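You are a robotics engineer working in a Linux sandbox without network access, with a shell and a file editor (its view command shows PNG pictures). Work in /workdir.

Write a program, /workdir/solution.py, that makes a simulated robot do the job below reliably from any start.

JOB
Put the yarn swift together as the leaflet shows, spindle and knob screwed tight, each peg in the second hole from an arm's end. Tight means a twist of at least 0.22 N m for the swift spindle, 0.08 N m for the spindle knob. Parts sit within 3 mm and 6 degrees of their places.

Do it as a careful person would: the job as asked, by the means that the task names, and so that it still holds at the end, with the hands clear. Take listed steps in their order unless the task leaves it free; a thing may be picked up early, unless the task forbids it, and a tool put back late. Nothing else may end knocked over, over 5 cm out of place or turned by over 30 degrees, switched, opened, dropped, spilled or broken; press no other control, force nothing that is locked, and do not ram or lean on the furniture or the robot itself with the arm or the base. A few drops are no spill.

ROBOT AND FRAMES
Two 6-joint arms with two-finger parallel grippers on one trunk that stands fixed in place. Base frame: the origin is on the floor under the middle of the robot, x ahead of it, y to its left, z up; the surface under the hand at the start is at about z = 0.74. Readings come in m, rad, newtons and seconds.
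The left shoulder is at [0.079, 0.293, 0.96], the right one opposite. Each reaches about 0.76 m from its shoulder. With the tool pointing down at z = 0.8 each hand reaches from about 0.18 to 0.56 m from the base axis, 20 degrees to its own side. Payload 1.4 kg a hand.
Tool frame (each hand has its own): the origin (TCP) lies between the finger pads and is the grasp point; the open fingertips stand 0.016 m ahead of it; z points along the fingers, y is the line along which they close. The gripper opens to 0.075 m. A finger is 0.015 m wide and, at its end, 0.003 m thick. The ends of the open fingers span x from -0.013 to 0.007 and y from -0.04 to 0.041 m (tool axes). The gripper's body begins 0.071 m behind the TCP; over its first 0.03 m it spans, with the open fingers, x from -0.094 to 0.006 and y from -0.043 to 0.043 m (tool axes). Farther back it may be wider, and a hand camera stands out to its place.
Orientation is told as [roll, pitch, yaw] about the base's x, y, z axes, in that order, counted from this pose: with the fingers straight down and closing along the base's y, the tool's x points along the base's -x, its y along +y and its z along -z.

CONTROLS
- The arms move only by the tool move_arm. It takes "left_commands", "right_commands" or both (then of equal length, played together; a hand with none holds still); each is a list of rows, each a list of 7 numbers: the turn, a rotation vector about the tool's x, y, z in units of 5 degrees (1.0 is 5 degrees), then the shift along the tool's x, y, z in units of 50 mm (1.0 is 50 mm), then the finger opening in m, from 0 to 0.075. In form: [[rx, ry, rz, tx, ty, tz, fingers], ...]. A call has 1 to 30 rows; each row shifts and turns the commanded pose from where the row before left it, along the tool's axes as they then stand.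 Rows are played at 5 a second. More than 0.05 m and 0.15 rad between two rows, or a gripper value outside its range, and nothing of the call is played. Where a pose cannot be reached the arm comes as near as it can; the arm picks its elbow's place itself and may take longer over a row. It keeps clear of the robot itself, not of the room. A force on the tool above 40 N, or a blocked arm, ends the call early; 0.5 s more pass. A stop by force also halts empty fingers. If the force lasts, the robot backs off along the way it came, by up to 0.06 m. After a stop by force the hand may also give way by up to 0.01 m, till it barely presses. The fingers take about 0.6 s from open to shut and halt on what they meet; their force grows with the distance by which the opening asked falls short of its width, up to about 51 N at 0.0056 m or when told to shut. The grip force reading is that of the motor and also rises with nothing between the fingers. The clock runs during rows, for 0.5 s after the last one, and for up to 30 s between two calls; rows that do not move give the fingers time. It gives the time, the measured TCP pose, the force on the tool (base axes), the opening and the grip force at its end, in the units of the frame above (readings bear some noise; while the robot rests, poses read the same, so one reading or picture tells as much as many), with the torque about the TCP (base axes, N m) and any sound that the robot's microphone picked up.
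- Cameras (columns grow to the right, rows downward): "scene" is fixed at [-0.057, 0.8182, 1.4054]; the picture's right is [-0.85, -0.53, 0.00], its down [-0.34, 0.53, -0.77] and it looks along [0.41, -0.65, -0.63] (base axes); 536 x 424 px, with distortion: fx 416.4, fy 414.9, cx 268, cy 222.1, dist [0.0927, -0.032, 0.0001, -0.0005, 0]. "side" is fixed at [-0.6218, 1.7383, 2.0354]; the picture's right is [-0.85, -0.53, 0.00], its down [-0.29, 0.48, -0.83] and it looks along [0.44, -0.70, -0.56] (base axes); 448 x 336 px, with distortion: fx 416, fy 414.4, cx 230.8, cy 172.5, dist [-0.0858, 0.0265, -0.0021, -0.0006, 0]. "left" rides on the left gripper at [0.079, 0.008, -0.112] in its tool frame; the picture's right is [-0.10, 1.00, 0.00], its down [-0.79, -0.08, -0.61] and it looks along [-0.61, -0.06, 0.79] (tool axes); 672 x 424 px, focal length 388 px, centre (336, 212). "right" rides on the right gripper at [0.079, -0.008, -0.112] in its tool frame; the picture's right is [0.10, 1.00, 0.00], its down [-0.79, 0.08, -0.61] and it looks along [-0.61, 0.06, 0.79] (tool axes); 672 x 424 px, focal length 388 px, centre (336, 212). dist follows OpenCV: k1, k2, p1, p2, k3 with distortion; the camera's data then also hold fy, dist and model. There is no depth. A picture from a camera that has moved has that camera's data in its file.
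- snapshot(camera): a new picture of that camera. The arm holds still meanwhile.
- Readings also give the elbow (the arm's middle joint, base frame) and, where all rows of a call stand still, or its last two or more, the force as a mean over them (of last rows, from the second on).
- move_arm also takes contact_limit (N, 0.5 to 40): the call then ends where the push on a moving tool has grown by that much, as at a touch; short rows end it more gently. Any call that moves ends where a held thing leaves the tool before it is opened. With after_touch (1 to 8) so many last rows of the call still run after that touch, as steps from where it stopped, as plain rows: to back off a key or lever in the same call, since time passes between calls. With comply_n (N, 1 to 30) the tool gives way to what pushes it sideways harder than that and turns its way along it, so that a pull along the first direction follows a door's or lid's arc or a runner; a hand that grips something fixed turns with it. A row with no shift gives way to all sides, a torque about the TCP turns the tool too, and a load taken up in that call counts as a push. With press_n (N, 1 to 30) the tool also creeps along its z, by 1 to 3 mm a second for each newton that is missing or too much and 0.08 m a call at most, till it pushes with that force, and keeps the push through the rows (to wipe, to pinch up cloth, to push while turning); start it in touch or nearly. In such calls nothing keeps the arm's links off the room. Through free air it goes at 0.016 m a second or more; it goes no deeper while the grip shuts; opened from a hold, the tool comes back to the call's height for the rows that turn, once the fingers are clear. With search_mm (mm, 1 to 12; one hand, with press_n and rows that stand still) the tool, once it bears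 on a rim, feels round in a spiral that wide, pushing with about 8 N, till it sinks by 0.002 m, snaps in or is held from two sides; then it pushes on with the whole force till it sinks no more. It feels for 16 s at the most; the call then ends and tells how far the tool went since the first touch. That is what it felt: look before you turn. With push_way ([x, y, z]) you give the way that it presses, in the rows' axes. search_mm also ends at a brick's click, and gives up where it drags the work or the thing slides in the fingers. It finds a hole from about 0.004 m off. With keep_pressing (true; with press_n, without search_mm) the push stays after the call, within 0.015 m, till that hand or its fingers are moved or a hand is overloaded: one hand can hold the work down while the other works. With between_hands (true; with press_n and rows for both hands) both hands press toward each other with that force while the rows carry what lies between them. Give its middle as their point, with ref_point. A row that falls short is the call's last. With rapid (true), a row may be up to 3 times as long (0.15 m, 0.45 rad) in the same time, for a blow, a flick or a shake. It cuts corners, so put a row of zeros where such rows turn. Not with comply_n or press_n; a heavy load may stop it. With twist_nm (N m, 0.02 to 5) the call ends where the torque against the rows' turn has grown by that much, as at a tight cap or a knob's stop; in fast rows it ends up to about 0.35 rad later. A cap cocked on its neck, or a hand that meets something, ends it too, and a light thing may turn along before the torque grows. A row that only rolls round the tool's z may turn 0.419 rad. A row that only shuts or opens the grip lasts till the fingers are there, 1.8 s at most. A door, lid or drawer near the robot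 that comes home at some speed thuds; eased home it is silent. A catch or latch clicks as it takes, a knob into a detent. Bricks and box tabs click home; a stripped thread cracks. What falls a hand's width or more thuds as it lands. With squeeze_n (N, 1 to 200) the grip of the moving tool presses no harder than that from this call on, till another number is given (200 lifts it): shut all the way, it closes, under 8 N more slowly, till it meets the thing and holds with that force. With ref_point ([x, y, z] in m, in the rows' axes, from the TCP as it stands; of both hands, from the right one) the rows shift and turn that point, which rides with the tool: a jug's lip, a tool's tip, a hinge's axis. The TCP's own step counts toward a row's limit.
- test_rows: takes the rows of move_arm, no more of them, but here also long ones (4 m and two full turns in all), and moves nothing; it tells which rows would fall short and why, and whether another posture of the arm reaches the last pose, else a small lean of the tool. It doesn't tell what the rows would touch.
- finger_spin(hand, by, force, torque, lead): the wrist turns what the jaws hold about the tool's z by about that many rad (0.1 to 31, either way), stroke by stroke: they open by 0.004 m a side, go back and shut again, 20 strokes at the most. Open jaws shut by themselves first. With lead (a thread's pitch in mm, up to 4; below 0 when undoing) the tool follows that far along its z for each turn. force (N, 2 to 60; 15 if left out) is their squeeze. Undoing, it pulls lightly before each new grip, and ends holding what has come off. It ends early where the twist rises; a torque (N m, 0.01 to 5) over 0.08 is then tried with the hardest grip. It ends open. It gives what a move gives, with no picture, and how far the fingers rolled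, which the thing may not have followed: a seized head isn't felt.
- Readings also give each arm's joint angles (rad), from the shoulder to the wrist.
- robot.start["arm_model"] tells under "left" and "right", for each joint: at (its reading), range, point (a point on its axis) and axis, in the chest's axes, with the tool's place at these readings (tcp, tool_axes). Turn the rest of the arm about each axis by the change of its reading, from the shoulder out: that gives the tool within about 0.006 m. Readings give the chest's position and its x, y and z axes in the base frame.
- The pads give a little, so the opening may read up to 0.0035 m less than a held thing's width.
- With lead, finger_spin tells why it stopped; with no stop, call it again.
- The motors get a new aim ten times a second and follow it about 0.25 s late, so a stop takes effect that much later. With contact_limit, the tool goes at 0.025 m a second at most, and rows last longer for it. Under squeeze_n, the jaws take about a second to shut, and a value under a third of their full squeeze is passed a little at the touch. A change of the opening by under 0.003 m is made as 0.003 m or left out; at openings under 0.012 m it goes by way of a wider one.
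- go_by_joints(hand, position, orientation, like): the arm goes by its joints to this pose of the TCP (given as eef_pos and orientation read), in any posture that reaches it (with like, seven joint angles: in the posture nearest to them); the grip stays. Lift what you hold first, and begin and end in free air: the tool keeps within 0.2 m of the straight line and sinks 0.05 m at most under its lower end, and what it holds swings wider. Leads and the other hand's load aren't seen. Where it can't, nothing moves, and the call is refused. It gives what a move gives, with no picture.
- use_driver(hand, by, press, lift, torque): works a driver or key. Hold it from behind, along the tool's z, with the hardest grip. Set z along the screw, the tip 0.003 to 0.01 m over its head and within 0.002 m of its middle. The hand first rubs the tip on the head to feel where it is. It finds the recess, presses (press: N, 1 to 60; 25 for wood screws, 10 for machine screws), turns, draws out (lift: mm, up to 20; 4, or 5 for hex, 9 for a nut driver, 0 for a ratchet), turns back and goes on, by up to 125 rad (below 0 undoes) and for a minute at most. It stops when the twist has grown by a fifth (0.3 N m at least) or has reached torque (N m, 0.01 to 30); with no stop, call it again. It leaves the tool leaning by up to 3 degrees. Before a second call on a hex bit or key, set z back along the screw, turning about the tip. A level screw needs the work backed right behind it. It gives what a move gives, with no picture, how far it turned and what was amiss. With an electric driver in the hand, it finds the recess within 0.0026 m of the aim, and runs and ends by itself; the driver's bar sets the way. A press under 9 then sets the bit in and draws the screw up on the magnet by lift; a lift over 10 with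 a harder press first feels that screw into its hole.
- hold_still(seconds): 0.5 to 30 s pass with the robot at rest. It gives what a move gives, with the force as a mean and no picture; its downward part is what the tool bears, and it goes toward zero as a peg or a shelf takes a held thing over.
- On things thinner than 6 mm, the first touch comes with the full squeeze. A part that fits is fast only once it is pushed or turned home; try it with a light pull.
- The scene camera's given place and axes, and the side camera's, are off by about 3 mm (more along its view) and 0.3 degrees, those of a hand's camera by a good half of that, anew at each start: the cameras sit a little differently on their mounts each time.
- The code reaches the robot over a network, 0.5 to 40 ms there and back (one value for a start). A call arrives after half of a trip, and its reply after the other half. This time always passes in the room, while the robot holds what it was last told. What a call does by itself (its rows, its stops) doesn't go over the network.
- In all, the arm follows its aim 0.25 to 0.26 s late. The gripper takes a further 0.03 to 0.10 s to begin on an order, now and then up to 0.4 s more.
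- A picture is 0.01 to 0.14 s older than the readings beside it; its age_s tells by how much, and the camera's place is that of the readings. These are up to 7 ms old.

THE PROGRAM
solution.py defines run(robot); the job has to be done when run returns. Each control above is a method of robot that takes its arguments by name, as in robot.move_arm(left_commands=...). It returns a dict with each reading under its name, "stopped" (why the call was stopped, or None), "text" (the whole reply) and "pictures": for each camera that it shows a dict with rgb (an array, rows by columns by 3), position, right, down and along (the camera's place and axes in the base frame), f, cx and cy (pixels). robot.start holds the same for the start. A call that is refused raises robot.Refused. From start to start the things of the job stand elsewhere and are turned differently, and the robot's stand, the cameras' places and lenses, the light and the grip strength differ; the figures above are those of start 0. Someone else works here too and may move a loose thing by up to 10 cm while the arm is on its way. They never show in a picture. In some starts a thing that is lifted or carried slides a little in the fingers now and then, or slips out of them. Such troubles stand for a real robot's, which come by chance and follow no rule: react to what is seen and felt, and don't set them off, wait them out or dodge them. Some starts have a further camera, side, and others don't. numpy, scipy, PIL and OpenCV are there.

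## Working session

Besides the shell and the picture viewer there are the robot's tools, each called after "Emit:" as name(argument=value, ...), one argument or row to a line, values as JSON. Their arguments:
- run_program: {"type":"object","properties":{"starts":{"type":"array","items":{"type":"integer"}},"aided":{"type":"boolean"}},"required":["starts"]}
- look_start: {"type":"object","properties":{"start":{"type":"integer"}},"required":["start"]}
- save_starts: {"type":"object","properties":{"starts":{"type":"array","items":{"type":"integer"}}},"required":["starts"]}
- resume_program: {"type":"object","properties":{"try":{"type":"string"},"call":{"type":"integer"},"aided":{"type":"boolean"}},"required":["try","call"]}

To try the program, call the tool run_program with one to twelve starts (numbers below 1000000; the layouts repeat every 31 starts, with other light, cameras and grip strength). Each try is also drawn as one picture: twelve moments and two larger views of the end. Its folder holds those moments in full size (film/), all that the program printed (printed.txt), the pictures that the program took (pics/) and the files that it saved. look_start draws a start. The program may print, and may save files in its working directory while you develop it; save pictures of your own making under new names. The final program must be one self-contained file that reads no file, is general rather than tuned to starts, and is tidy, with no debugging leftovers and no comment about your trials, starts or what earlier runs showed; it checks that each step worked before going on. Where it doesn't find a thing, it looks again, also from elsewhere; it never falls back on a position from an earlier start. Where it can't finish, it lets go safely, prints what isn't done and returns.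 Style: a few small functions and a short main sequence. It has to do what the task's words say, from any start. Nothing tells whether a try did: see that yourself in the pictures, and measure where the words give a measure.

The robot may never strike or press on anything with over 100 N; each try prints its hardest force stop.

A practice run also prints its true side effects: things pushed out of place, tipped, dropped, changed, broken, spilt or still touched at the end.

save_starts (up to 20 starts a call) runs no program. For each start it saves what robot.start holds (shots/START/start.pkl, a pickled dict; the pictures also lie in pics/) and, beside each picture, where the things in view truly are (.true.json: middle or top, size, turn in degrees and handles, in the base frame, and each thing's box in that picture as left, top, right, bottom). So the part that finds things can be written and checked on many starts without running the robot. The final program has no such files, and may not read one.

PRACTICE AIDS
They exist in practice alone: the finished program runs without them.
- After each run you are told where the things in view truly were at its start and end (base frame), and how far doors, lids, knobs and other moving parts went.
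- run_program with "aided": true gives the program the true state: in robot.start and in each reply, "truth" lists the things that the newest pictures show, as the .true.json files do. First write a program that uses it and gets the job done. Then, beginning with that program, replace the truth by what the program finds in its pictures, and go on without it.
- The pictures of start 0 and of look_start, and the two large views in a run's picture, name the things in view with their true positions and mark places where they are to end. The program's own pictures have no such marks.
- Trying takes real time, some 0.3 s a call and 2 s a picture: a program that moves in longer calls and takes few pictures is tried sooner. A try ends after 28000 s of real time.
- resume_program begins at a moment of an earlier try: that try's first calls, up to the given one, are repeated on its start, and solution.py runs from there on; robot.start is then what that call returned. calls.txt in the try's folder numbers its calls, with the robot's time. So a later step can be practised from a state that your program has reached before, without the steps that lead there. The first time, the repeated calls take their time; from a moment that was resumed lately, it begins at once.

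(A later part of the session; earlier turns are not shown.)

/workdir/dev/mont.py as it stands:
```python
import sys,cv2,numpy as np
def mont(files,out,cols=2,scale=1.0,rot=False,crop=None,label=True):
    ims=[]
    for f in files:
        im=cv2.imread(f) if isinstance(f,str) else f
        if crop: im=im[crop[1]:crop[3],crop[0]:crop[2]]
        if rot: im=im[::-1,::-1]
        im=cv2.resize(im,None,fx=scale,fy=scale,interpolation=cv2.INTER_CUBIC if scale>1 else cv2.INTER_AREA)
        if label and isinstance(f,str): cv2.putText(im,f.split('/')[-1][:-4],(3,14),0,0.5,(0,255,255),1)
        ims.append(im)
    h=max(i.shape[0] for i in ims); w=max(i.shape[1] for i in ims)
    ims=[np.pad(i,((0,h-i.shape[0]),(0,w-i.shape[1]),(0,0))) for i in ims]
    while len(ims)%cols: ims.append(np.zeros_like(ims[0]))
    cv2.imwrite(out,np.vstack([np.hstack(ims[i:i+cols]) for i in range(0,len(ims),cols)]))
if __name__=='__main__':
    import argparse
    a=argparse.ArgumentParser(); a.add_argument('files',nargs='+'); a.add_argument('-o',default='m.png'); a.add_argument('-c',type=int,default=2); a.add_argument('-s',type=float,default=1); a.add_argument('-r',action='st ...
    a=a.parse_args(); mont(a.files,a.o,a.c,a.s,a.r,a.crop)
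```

View /workdir/m.png

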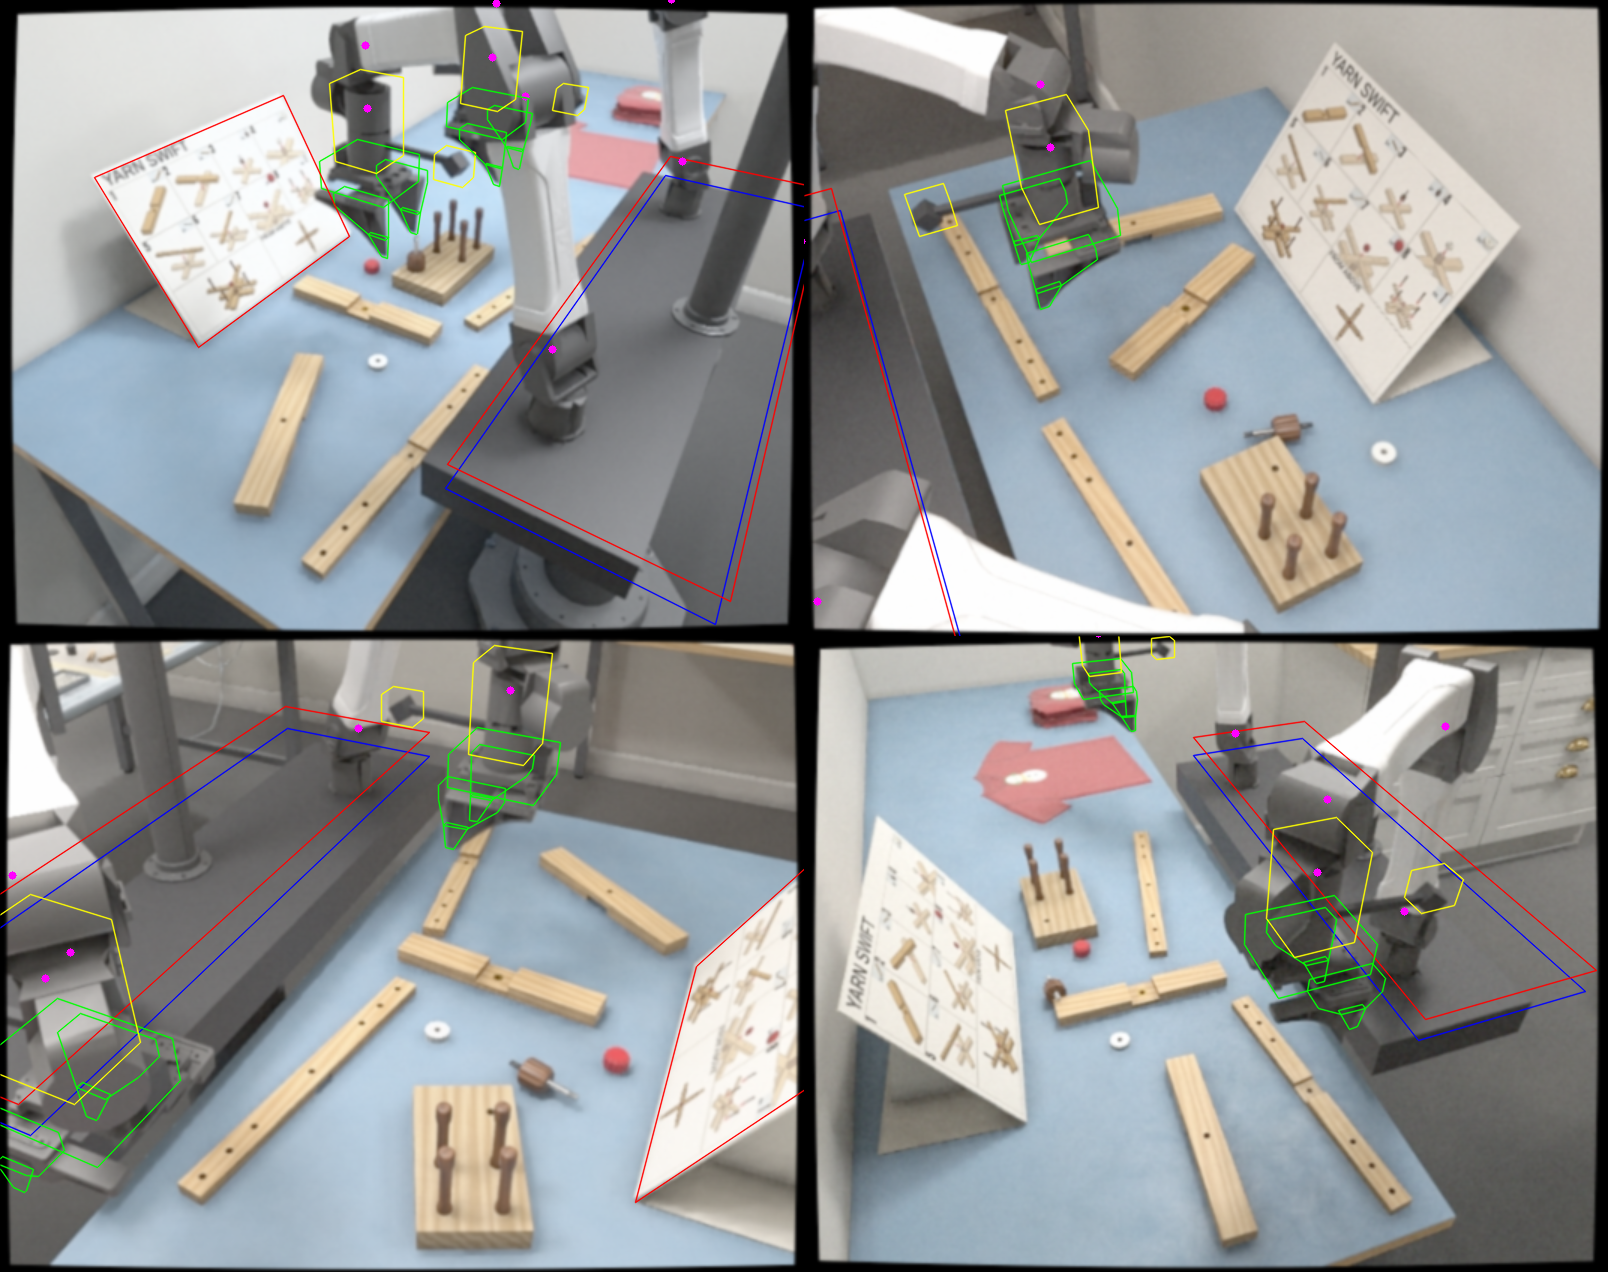

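```bash
cd /workdir && ls -la . src dev runs && wc -l src/*.py dev/*
```

```text
.:
total 7212
drwxr-xr-x  8 agent agent    4096 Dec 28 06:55 .
drwxr-xr-x 22 root  root     4096 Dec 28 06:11 ..
drwxr-xr-x  2 agent agent    4096 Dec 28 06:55 dev
-rw-r--r--  1 agent agent 2318944 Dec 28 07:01 m.png
-rw-r--r--  1 agent agent 4119779 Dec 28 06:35 m1.png
-rw-r--r--  1 agent agent  890310 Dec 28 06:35 m2.png
drwxr-xr-x  2 agent agent    4096 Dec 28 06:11 pics
drwxr-xr-x  6 agent agent    4096 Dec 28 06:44 runs
drwxr-xr-x 33 agent agent    4096 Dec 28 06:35 shots
-rw-r--r--  1 agent agent    5559 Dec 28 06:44 solution.py
drwxr-xr-x  2 agent agent    4096 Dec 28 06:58 src
drwxr-xr-x  3 agent agent    4096 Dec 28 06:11 start0
-rw-r--r--  1 agent agent     957 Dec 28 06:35 tools_lay.py

dev:
total 28
drwxr-xr-x 2 agent agent 4096 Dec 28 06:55 .
drwxr-xr-x 8 agent agent 4096 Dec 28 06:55 ..
-rw-r--r-- 1 agent agent 1437 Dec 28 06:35 base0.py
-rw-r--r-- 1 agent agent 1505 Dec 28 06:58 dv.py
-rw-r--r-- 1 agent agent 1493 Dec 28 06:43 kin.py
-rw-r--r-- 1 agent agent 1177 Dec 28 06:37 mont.py
-rwxr-xr-x 1 agent agent  221 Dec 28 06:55 x.sh

runs:
total 24
drwxr-xr-x 6 agent agent 4096 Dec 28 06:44 .
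drwxr-xr-x 8 agent agent 4096 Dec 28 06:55 ..
drwxr-xr-x 4 agent agent 4096 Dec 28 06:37 003_start0
drwxr-xr-x 4 agent agent 4096 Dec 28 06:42 004_start0
drwxr-xr-x 4 agent agent 4096 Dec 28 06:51 005_start0
drwxr-xr-x 4 agent agent 4096 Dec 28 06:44 005_start3

src:
total 36
drwxr-xr-x 2 agent agent  4096 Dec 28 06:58 .
drwxr-xr-x 8 agent agent  4096 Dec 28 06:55 ..
-rw-r--r-- 1 agent agent  2051 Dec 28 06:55 a_geom.py
-rw-r--r-- 1 agent agent  6683 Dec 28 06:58 b_shapes.py
-rw-r--r-- 1 agent agent 10540 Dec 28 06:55 c_vision.py
-rw-r--r-- 1 agent agent  2330 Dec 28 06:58 d_kin.py
   84 src/a_geom.py
  137 src/b_shapes.py
  180 src/c_vision.py
   49 src/d_kin.py
   26 dev/base0.py
   29 dev/dv.py
   29 dev/kin.py
   18 dev/mont.py
    3 dev/x.sh
  555 total
```

```bash
cd /workdir && cat src/a_geom.py src/b_shapes.py
```

```text
"""Assembles the yarn swift: feet, spindle, ring, arms, knob and pegs, in the leaflet's order.

The joints read some degrees off, so every grasp and every fit is aimed by the hand's own camera:
models of the parts are fitted to the edges in its picture, and the hand moves by what they show.
"""
import itertools

import cv2
import numpy as np
from scipy.spatial import ConvexHull
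from scipy.spatial.transform import Rotation

# ---------------------------------------------------------------- poses

X, Y, Z = np.eye(3)
DOWN = np.diag([-1.0, 1.0, -1.0])
TABLE = 0.74


def unit(v):
    v = np.asarray(v, float)
    return v / np.maximum(np.linalg.norm(v, axis=-1, keepdims=True), 1e-12)


def rot(v):
    return cv2.Rodrigues(np.asarray(v, float))[0]


def rotvec(R):
    return Rotation.from_matrix(R[:3, :3]).as_rotvec()


def pose(p=(0, 0, 0), R=np.eye(3)):
    T = np.eye(4)
    T[:3, :3], T[:3, 3] = R, p
    return T


def inv(T):
    return pose(-T[:3, :3].T @ T[:3, 3], T[:3, :3].T)


def apply(T, points):
    return np.asarray(points) @ T[:3, :3].T + T[:3, 3]


def moved(T, shift=(0, 0, 0), turn=(0, 0, 0), about=None):
    """T turned about a point (its own origin unless given) and shifted, both in base axes."""
    about = T[:3, 3] if about is None else about
    R = rot(turn)
    return pose(about + R @ (T[:3, 3] - about) + shift, R @ T[:3, :3])


def raised(T, height):
    return pose(T[:3, 3] + Z * height, T[:3, :3])


def gap(A, B):
    """The shift and turn that take pose A to pose B."""
    return np.r_[B[:3, 3] - A[:3, 3], rotvec(B[:3, :3] @ A[:3, :3].T)]


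def between(A, B, share):
    d = gap(A, B) * share
    return moved(A, d[:3], d[3:])


def heading(v):
    return np.arctan2(v[1], v[0])


def wrap(angle, period=2 * np.pi):
    return (angle + period / 2) % period - period / 2


def swing(a, b):
    """The shortest turn that takes direction a to direction b."""
    axis = np.cross(a, b)
    return unit(axis) * np.arctan2(np.linalg.norm(axis), np.dot(a, b))


def norm(v):
    return float(np.linalg.norm(v))


# ---------------------------------------------------------------- shapes of the parts

SMOOTH, SHARP, HOLE = range(3)


class Shape:
    """Sampled edges for fitting to pictures, and convex pieces for hiding and for clearance."""

    def __init__(self):
        self.edges = np.zeros((0, 14))
        self.hulls = []

    def edge(self, a, b, face1, face2, kind):
        a, b = np.asarray(a, float), np.asarray(b, float)
        count = max(1, round(norm(b - a) / 0.002))
        points = a + np.outer((np.arange(count) + 0.5) / count, b - a)
        rest = np.r_[unit(b - a), face1, face2, kind, norm(b - a) / count]
        self.edges = np.vstack([self.edges, np.c_[points, np.tile(rest, (count, 1))]])

    def hull(self, corners):
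        corners = np.asarray(corners, float)
        planes = np.unique(ConvexHull(corners).equations.round(5), axis=0)
        self.hulls.append((planes, corners))
        return self

    def box(self, low, high):
        return self.hull(list(itertools.product(*zip(low, high))))

    def prism(self, outline, half):
        """An outline in x and z, counter-clockwise, drawn out along y."""
        corners = np.array([(x, 0, z) for x, z in outline], float)
        faces = unit(np.cross(Y, np.roll(corners, -1, 0) - corners))
        for i, a in enumerate(corners):
            for side in (-Y, Y):
                self.edge(a + side * half, corners[(i + 1) % len(corners)] + side * half, faces[i], side, SHARP)
            self.edge(a - Y * half, a + Y * half, faces[i - 1], faces[i], SHARP)
        return self

    def lathe(self, profile, sides=36):
        """A turned body: (radius, z) from its foot to its top."""
        profile = np.array([(0, profile[0][1]), *profile, (0, profile[-1][1])], float)
        slopes = unit(np.diff(profile, axis=0)) @ [[0, -1], [1, 0]]
        step = 2 * np.pi / sides

        def turned(v, k):
            return np.array([v[0] * np.cos(k * step), v[0] * np.sin(k * step), v[1]])

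        for i in range(1, len(profile) - 1):
            kind = SHARP if slopes[i - 1] @ slopes[i] < 0.8 else SMOOTH
            a, b = profile[i], profile[i + 1]
            for k in range(sides):
                self.edge(turned(a, k), turned(a, k + 1), turned(slopes[i - 1], k + 0.5),
                          turned(slopes[i], k + 0.5), kind)
                if b[1] > a[1]:
                    self.edge(turned(a, k), turned(b, k), turned(slopes[i], k - 0.5), turned(slopes[i], k + 0.5), SMOOTH)
            if b[1] > a[1]:
                self.hull([turned(v, k) for v in (a, b) for k in range(0, sides, 3)])
        return self

    def hole(self, x, y, z, radius, up):
        ring = [np.array([x + radius * np.cos(a), y + radius * np.sin(a), z]) for a in np.linspace(0, 2 * np.pi, 17)]
        for a, b in zip(ring, ring[1:]):
            self.edge(a, b, Z * up, unit((a + b) / 2 - [x, y, z]), HOLE)
        return self


def bar(length, width, height, notch_up, floor, pads, holes):
    """A bar with a half-lap notch whose floor is at that z. It stands on pads, and its low edges are rounded."""
    l, w, h, n = length / 2, width / 2, height / 2, width / 2 + 0.0004
    low = pads + 0.001 - h
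    if notch_up:
        outline = [(-l, low), (l, low), (l, h), (n, h), (n, floor), (-n, floor), (-n, h), (-l, h)]
    else:
        outline = [(-l, low), (-n, low), (-n, floor), (n, floor), (n, low), (l, low), (l, h), (-l, h)]
    shape = Shape().prism(outline, w).box((-l, -w, low), (-n, w, h)).box((n, -w, low), (l, w, h))
    shape.box((-l, -w, low if notch_up else floor), (l, w, floor if notch_up else h))
    for x, radius in holes:
        shape.hole(x, 0, floor if notch_up and x == 0 else h, radius, 1)
    return shape


ARM_HOLES = [(x, 0.004) for x in (0, -0.18, -0.14, -0.1, 0.1, 0.14, 0.18)]
LOWER_FOOT = bar(0.28, 0.044, 0.024, True, 0.0014, 0.003, [(0, 0.0062)])
UPPER_FOOT = bar(0.28, 0.044, 0.024, False, 0.002, 0.003, [(0, 0.0041)])
LOWER_ARM = bar(0.4, 0.032, 0.016, True, 0.0002, 0, ARM_HOLES)
UPPER_ARM = bar(0.4, 0.032, 0.016, False, 0.0005, 0, ARM_HOLES)
RING = Shape().lathe([(0.0146, -0.0046), (0.0152, 0.005)]).hole(0, 0, 0.005, 0.0039, 1)
KNOB = Shape().lathe([(0.009, -0.0115), (0.009, -0.006), (0.015, -0.006), (0.015, 0.008), (0.012, 0.0115)])
SPINDLE = Shape().lathe([(0.004, -0.045), (0.004, -0.025), (0.0168, -0.025), (0.0168, 0.002), (0.012, 0.009),
                         (0.004, 0.009), (0.004, 0.045)])
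PEG = Shape().lathe([(0.004, -0.049), (0.004, -0.035), (0.007, -0.035), (0.006, 0.02), (0.008, 0.035), (0.008, 0.046), (0.005, 0.049)])
BLOCK = Shape().prism([(-0.095, -0.014), (0.095, -0.014), (0.095, 0.015), (-0.095, 0.015)], 0.055)
BLOCK.box((-0.095, -0.055, -0.015), (0.095, 0.055, 0.015))

FINGER = [(x, y, 0.017) for x in (-0.003, 0.007) for y in (0, 0.002)] + [(0.008, 0.007, -0.015), (-0.02, 0.006, -0.015),
                                                                         (-0.02, 0, -0.015), (0.008, 0, -0.015)]
KNUCKLE = FINGER[4:] + [(x, y, z) for x in (-0.06, 0.009) for y in (0, 0.024) for z in (-0.055, -0.072)]


def gripper(opening):
    """The fingers and the body of a hand, in its tool frame."""
    shape = Shape().box((-0.094, -0.043, -0.101), (0.006, 0.043, -0.062))
    for side in (-1, 1):
        for piece in (FINGER, KNUCKLE):
            shape.hull((np.array(piece) + Y * opening / 2) * [1, side, 1])
    return shape


FINGER_OUTLINE = [  # mm, in the left hand's tool frame, fully open
    (8.9, -38.3, 9.0, 8.8, -42.8, -15.2), (9.0, -44.0, -19.0, 8.6, -59.6, -54.9), (8.6, -60.1, -57.4, 8.8, -60.0, -62.4),
    (-43.2, -36.3, -44.0, -6.0, -36.0, 9.0), (-2.1, -37.0, 13.6, 4.5, -37.1, 14.0), (7.5, -36.9, 12.0, 7.5, -38.4, 12.3),
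    (8.7, 43.6, -14.1, 8.8, 39.6, 8.0), (8.7, 57.3, -47.8, 8.9, 44.8, -18.5), (8.9, 59.1, -71.2, 8.7, 59.2, -56.0),
    (-8.1, 37.6, 13.7, -39.2, 38.5, -28.8), (1.8, 38.5, 18.3, -4.9, 38.3, 17.5), (7.7, 39.4, 12.0, 7.7, 38.0, 12.2),
    (8.5, 25.0, -65.5, 8.8, 7.3, -65.6)]


def finger_outline(sign):
    """The open fingers as the hand's own camera sees them; the right hand is the left one's mirror image."""
    shape, mirror = Shape(), np.array([1, sign, 1])
    for a, b in np.reshape(FINGER_OUTLINE, (-1, 2, 3)) / 1000:
        sight = unit(np.array([0.079, 0.008, -0.112]) - a)
        out = unit(np.cross(b - a, sight))
        shape.edge(a * mirror, b * mirror, unit(out + sight) * mirror, unit(out - sight) * mirror, SMOOTH)
    return shape


class Thing:
    """Something with a shape, and where it is believed to be."""

    def __init__(self, name, shape, T=None):
        self.name, self.shape, self.T = name, shape, T

    @property
    def p(self):
        return self.T[:3, 3]
```

```bash
cd /workdir && cat src/c_vision.py src/d_kin.py dev/x.sh dev/dv.py
```

```text
# ---------------------------------------------------------------- pictures

def sample(image, pixels):
    pixels = np.asarray(pixels, np.float32)
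    flat = pixels.reshape(-1, 2)
    flat = np.resize(flat, (len(flat) // 1000 + 1, 1000, 2))
    values = cv2.remap(image, flat, None, cv2.INTER_LINEAR, borderMode=cv2.BORDER_REPLICATE)
    return values.reshape((-1,) + image.shape[2:])[:pixels[..., 0].size].reshape(pixels.shape[:-1] + image.shape[2:])


class View:
    """A picture, freed of distortion, with the pose of its camera (x right, y down, z along)."""

    def __init__(self, picture):
        self.f = np.array([picture["f"], picture.get("fy", picture["f"])])
        self.centre = np.array([picture["cx"], picture["cy"]]) - 0.5
        axes = np.column_stack([picture[k] for k in ("right", "down", "along")])
        self.T = pose(picture["position"], Rotation.from_matrix(axes).as_matrix())
        rgb = np.asarray(picture["rgb"], np.float32)
        if "dist" in picture:
            K = np.array([[self.f[0], 0, self.centre[0]], [0, self.f[1], self.centre[1]], [0, 0, 1]])
            rgb = cv2.undistort(rgb, K, np.asarray(picture["dist"], float))
        self.rgb = cv2.GaussianBlur(rgb, (0, 0), 0.7)
        self.size = np.array(rgb.shape[1::-1])
        self.warmth = (self.rgb[..., 0] - self.rgb[..., 2]) / (self.rgb[..., 0] + self.rgb[..., 2] + 12)
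        self.hand = None

    def project(self, points):
        local = apply(inv(self.T), points)
        return local[..., :2] / np.maximum(local[..., 2:], 1e-3) * self.f + self.centre

    def shows(self, pixels, rim=4):
        return ((pixels > rim) & (pixels < self.size - 1 - rim)).all(-1)

    def hidden(self, points, thing, margin):
        """Which of the points lie behind the thing, grown by a margin."""
        back = inv(thing.T)
        eye, local = apply(back, self.T[:3, 3]), apply(back, points)
        behind = np.zeros(len(points), bool)
        for planes, _ in thing.shape.hulls:
            start = planes[:, :3] @ eye + planes[:, 3] - margin
            rate = (local - eye) @ planes[:, :3].T
            cut = -start / np.where(np.abs(rate) < 1e-12, 1e-12, rate)
            enter, leave = np.where(rate < 0, cut, 0).max(1), np.where(rate >= 0, cut, 1).min(1)
            behind |= enter < np.minimum(leave, 1 - (8 * margin + 0.001 if margin > 0 else 0))
        return behind

    def edges(self, thing, things, spacing=4.0):
        """The thing's edges that this picture should show: its own rows, outward normals, and which are outline."""
        rows, R = thing.shape.edges, thing.T[:3, :3]
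        sight = unit(apply(inv(thing.T), self.T[:3, 3]) - rows[:, :3])
        facing = np.c_[(sight * rows[:, 6:9]).sum(1), (sight * rows[:, 9:12]).sum(1)]
        hole = rows[:, 12] == HOLE
        outline = ((facing[:, 0] > 0) != (facing[:, 1] > 0)) & ~hole
        crease = (rows[:, 12] == SHARP) & (facing.min(1) > 0.1)
        keep = outline | crease | (hole & (facing[:, 0] > 0.3))
        rows, outline = rows[keep], outline[keep]
        points = apply(thing.T, rows[:, :3])
        pixels = self.project(points)
        along = self.project(points + rows[:, 3:6] @ R.T * rows[:, 13:]) - pixels
        normals = unit(along) @ [[0, 1], [-1, 0]]
        outward = np.where(rows[:, 12:13] == HOLE, rows[:, 9:12], rows[:, 6:9] + rows[:, 9:12]) @ R.T
        normals *= np.where(((self.project(points + outward * 1e-3) - pixels) * normals).sum(1) < 0, -1, 1)[:, None]
        run = np.cumsum(np.linalg.norm(along, axis=1) * np.where(rows[:, 12] == HOLE, 2, 1)) // spacing
        keep = np.flatnonzero(self.shows(pixels) & (np.diff(run, prepend=-1) > 0))
        for other in things + ([self.hand] if self.hand else []):
            if len(keep):
                margin = -0.0003 if other is thing else 0.002 if other is self.hand else 0.0007
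                keep = keep[~self.hidden(points[keep], other, margin)]
        return rows[keep], normals[keep], outline[keep]

    def probe(self, pixels, normals, outline, holes, reach):
        """How far along its normal each model edge is from the likeliest edge in the picture, and how strong that is."""
        steps = np.arange(-reach - 3, reach + 4)
        line = pixels[:, None] + normals[:, None] * steps[:, None]
        side = (normals @ [[0, 1], [-1, 0]])[:, None] * np.where(holes, 0.5, 1.3)[:, None, None]
        rgb = sum(sample(self.rgb, line + side * k) for k in (-1, 0, 1)) / 3
        slope = (rgb[:, 4:-2] - rgb[:, 2:-4]) / 2
        warmth = (rgb[..., 0] - rgb[..., 2]) / (rgb[..., 0] + rgb[..., 2] + 12)
        to_table = np.clip((warmth[:, :-6] - warmth[:, 6:]) / 0.2, 0, 1)
        strength = np.sqrt((slope ** 2).mean(2))
        strength = np.where(outline[:, None], 0.5 * strength + to_table * np.maximum(slope[..., 2] - slope[..., 0], 0), strength)
        strength = np.where(holes[:, None], np.maximum(slope[..., :2].mean(2), 0), strength)
        middle = strength[:, 1:-1]
        peaks = np.where((middle >= strength[:, :-2]) & (middle > strength[:, 2:]), middle, 0)
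        best = (np.minimum(peaks, 40) * np.exp(-1.2 * (steps[4:-4] / reach) ** 2)).argmax(1)
        i = np.arange(len(best))
        low, top, high = strength[i, best], strength[i, best + 1], strength[i, best + 2]
        offset = steps[4:-4][best] + np.clip(0.5 * (high - low) / np.maximum(2 * top - low - high, 1e-6), -0.5, 0.5)
        return offset, peaks[i, best]

    def measure(self, thing, edges, reach):
        """Misfits of the thing's edges in pixels, their weights, and how they change as the edge points shift."""
        rows, normals, outline = edges
        points = apply(thing.T, rows[:, :3])
        pixels = self.project(points)
        offset, strength = self.probe(pixels, normals, outline, rows[:, 12] == HOLE, reach)
        slope = np.stack([((self.project(points + axis * 1e-5) - pixels) * normals).sum(1) / 1e-5 for axis in np.eye(3)], 1)
        return points, offset, np.clip((strength - 2) / 8, 0, 1), slope

    def agreement(self, thing, things):
        """The share of the thing's expected edges that the picture bears out, and their number."""
        edges = self.edges(thing, things)
        if len(edges[0]) == 0:
            return 0.0, 0
        _, offset, weight, _ = self.measure(thing, edges, 4)
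        return float(np.mean((np.abs(offset) < 1.5) & (weight > 0.25))), len(offset)

    def coarse(self, things, reach, tilt):
        """Turn the camera, within reach pixels and a roll of tilt, so that the outlines fall on warm colours."""
        found = [(thing, *self.edges(thing, things, 9.0)) for thing in things]
        pixels = np.vstack([self.project(apply(t.T, rows[outline, :3])) for t, rows, _, outline in found])
        normals = np.vstack([normals[outline] for _, _, normals, outline in found])
        if len(pixels) < 8:
            return
        warm = cv2.GaussianBlur(np.clip(self.warmth, -0.12, 0.15), (0, 0), 2.0)
        shifts = np.array(list(itertools.product(np.arange(-reach, reach + 1, 3.0), repeat=2)))
        home, best = self.T, (-np.inf, self.T)
        rays = np.c_[(pixels - self.centre) / self.f, np.ones(len(pixels))]
        for roll in np.linspace(-tilt, tilt, 2 * int(tilt / 0.025) + 1):
            turns = Rotation.from_rotvec(np.c_[-shifts[:, 1] / self.f[1], shifts[:, 0] / self.f[0], np.full(len(shifts), roll)])
            seen = rays @ turns.as_matrix().transpose(0, 2, 1)
            seen = seen[..., :2] / seen[..., 2:] * self.f + self.centre
            score = (sample(warm, seen - 4 * normals) - sample(warm, seen + 4 * normals)).mean(1)
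            score -= 0.01 * ((shifts ** 2).sum(1) / reach ** 2 + (roll / (tilt + 1e-6)) ** 2)
            if score.max() > best[0]:
                best = score.max(), home @ pose(R=turns[int(score.argmax())].as_matrix().T)
        self.T = best[1]


class Body:
    """Things that move as one in a fit, and how far they may be from where they were believed to be."""

    def __init__(self, things, spread, held=False, about=None, axes=np.eye(3)):
        self.things, self.held = things, held
        self.about = np.array(things[0].p if about is None else about)
        frame = np.kron(np.eye(2), axes)
        self.stiffness = frame @ np.diag(1 / np.square(spread)) @ frame.T


def fit(view, bodies, things, stiffness, about, start=None, reaches=(8, 6, 4, 3, 3)):
    """Move the camera and the bodies till the edges match. Returns the step of each and the joint covariance."""
    count = 6 * (len(bodies) + 1)
    prior = np.zeros((count, count))
    for i, block in enumerate([stiffness] + [body.stiffness for body in bodies]):
        prior[6 * i:6 * i + 6, 6 * i:6 * i + 6] = block
    total = np.zeros(count)
    total[:6] = 0 if start is None else start
    for reach in reaches:
        J, offsets, weights = [np.zeros((0, count))], [[]], [[]]
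        for i, body in enumerate(bodies, 1):
            for thing in body.things:
                edges = view.edges(thing, things)
                if len(edges[0]):
                    points, offset, weight, slope = view.measure(thing, edges, reach)
                    rows = np.zeros((len(points), count))
                    rows[:, 6 * i:6 * i + 6] = np.c_[slope, np.cross(points - body.about, slope)]
                    if not body.held:
                        rows[:, :6] = -np.c_[slope, np.cross(points - about, slope)]
                    J.append(rows), offsets.append(offset), weights.append(weight)
        J, offsets, weights = np.vstack(J), np.concatenate(offsets), np.concatenate(weights)
        step = np.zeros(count)
        for scale in (0.6 * reach, 0.4 * reach, 0.25 * reach, 0.2 * reach):
            w = weights / (1 + ((offsets - J @ step) / scale) ** 2) ** 2 / 1.5 ** 2
            information = J.T @ (J * w[:, None]) + prior
            step = np.linalg.solve(information, J.T @ (w * offsets) - prior @ total)
        total += step
        view.T = moved(view.T, step[:3], step[3:6], about)
        if view.hand:
            view.hand.T = moved(view.hand.T, step[:3], step[3:6], about)
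        for i, body in enumerate(bodies, 1):
            for thing in body.things:
                thing.T = moved(thing.T, step[6 * i:6 * i + 3], step[6 * i + 3:6 * i + 6], body.about)
                if body.held:
                    thing.T = moved(thing.T, step[:3], step[3:6], about)
            body.about = body.about + step[6 * i:6 * i + 3] + (step[:3] if body.held else 0)
        about = about + step[:3]
    return total.reshape(-1, 6), np.linalg.inv(information)


# ---------------------------------------------------------------- kinematics

LIMITS = np.array([[-2.583, 3.019], [-1.536, 2.059], [0.34, 3.054], [-1.536, 1.536], [0.035, 3.107], [-2.059, 2.059]])
UPPER, FORE, BEND, WRIST = 0.264, 0.2523, 0.2403, 0.0739
WRIST_TO_TCP = np.array([0.044, 0, 0.1664])


def shoulder(sign):
    return np.array([0.06, 0.3 * sign, 0.96])


def forward(sign, q):
    """The tool's pose and the places of shoulder, elbow and the two wrist joints. sign is 1 for the left arm."""
    out = np.array([np.cos(q[0]), -sign * np.sin(q[0]), 0])

    def leaning(angle):
        return out * np.sin(angle) + Z * np.cos(angle)

    pitch = q[1] + q[2] + q[3]
    joints = shoulder(sign) + np.cumsum([0.02 * out, UPPER * leaning(q[1]), FORE * leaning(q[1] + q[2] - BEND),
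                                         WRIST * leaning(pitch)], axis=0)
    ahead = leaning(pitch - np.pi / 2)
    R = np.column_stack([-ahead, np.cross(Z, out), leaning(pitch)])
    R = rot(ahead * sign * (q[4] - np.pi / 2)) @ R @ rot(-Z * sign * q[5])
    return pose(joints[3] + R @ WRIST_TO_TCP, R), joints


def inverse(sign, T):
    """The joint angles for one tool pose or a stack of them; not a number where it is too far."""
    R = T[..., :3, :3]
    x, y, z = np.moveaxis(T[..., :3, 3] - R @ WRIST_TO_TCP - shoulder(sign), -1, 0)
    turn = np.arctan2(y, x)
    c, s = np.cos(turn), np.sin(turn)
    pitch = np.arctan2(R[..., 0, 2] * c + R[..., 1, 2] * s, R[..., 2, 2]) % (2 * np.pi)
    lean = np.arcsin(np.clip(R[..., 1, 2] * c - R[..., 0, 2] * s, -1, 1))
    ahead = np.stack([-c * np.cos(pitch), -s * np.cos(pitch), np.sin(pitch)], -1)
    roll = np.arctan2((ahead * R[..., 1]).sum(-1), -(ahead * R[..., 0]).sum(-1))
    r, h = np.hypot(x, y) - 0.02 - WRIST * np.sin(pitch), z - WRIST * np.cos(pitch)
    fold = (r * r + h * h - UPPER ** 2 - FORE ** 2) / (2 * UPPER * FORE)
    elbow = np.arccos(np.where(np.abs(fold) > 1, np.nan, fold))
    lift = np.arctan2(r, h) - np.arctan2(FORE * np.sin(elbow), UPPER + FORE * fold)
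    return np.stack([-sign * turn, lift, elbow + BEND, pitch - lift - elbow - BEND, np.pi / 2 + sign * lean, -sign * roll], -1)


def slack(q):
    """How far the joints are from their nearest end, in rad."""
    return np.nan_to_num(np.minimum(q - LIMITS[:, 0], LIMITS[:, 1] - q).min(-1), nan=-1.0)

#!/bin/bash
# usage: dev/x.sh <<'E' ... E : runs a snippet after all sources + helpers
cd /workdir; f=$(mktemp /tmp/xXXXX.py); cat src/[a-y]_*.py dev/dv.py - > $f; OMP_NUM_THREADS=1 OPENBLAS_NUM_THREADS=1 python3 $f "$@"
# development helpers (exec'd after the sources)
import pickle,sys,time,json
sys.path.insert(0,'/workdir/dev')
from mont import mont
np.set_printoptions(suppress=True,linewidth=200,precision=3)
def truth_things(truth):
    out=[]
    for t in truth:
        n=t['name']
        if 'size' not in t or n=='leaflet': continue
        sh={'lower swift foot':LOWER_FOOT,'upper swift foot':UPPER_FOOT,'bearing ring':RING,'swift arm':UPPER_ARM if t['tilt']>90 else LOWER_ARM,'yarn peg':PEG,'swift spindle':SPINDLE,'spindle knob':KNOB,'peg block':BLOCK}[n]
        R=rot(Z*np.radians(t['yaw']))
        if n=='swift spindle' and t['tilt']>20: R=R@rot(Y*np.radians(t['tilt']))
        out.append(Thing(n,sh,pose(t['centre'],R)))
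    return out
def draw(view,things,scale=2,gamma=1.0,spacing=4.0,raw=None):
    im=(255*(np.clip(view.rgb if raw is None else raw,0,255)[:,:,::-1]/255)**gamma).astype(np.uint8)
    im=cv2.resize(im,None,fx=scale,fy=scale,interpolation=cv2.INTER_CUBIC)
    for t in things:
        e=view.edges(t,things,spacing)
        if not len(e[0]): continue
        pts,off,w,_=view.measure(t,e,4)
        for u,o,k in zip(view.project(pts),off,w):
            c=(0,255,0) if abs(o)<1.5 and k>.25 else (0,0,255)
            q=(u+0.5)*scale-0.5
            cv2.circle(im,(int(round(q[0]*8)),int(round(q[1]*8))),8 if scale>1.5 else 5,c,-1,cv2.LINE_AA,3)
    return im
def Tof(read,side):
    return pose(read[side+'_eef_pos'],Rotation.from_euler('xyz',read[side+'_orientation']).as_matrix()@DOWN)
```

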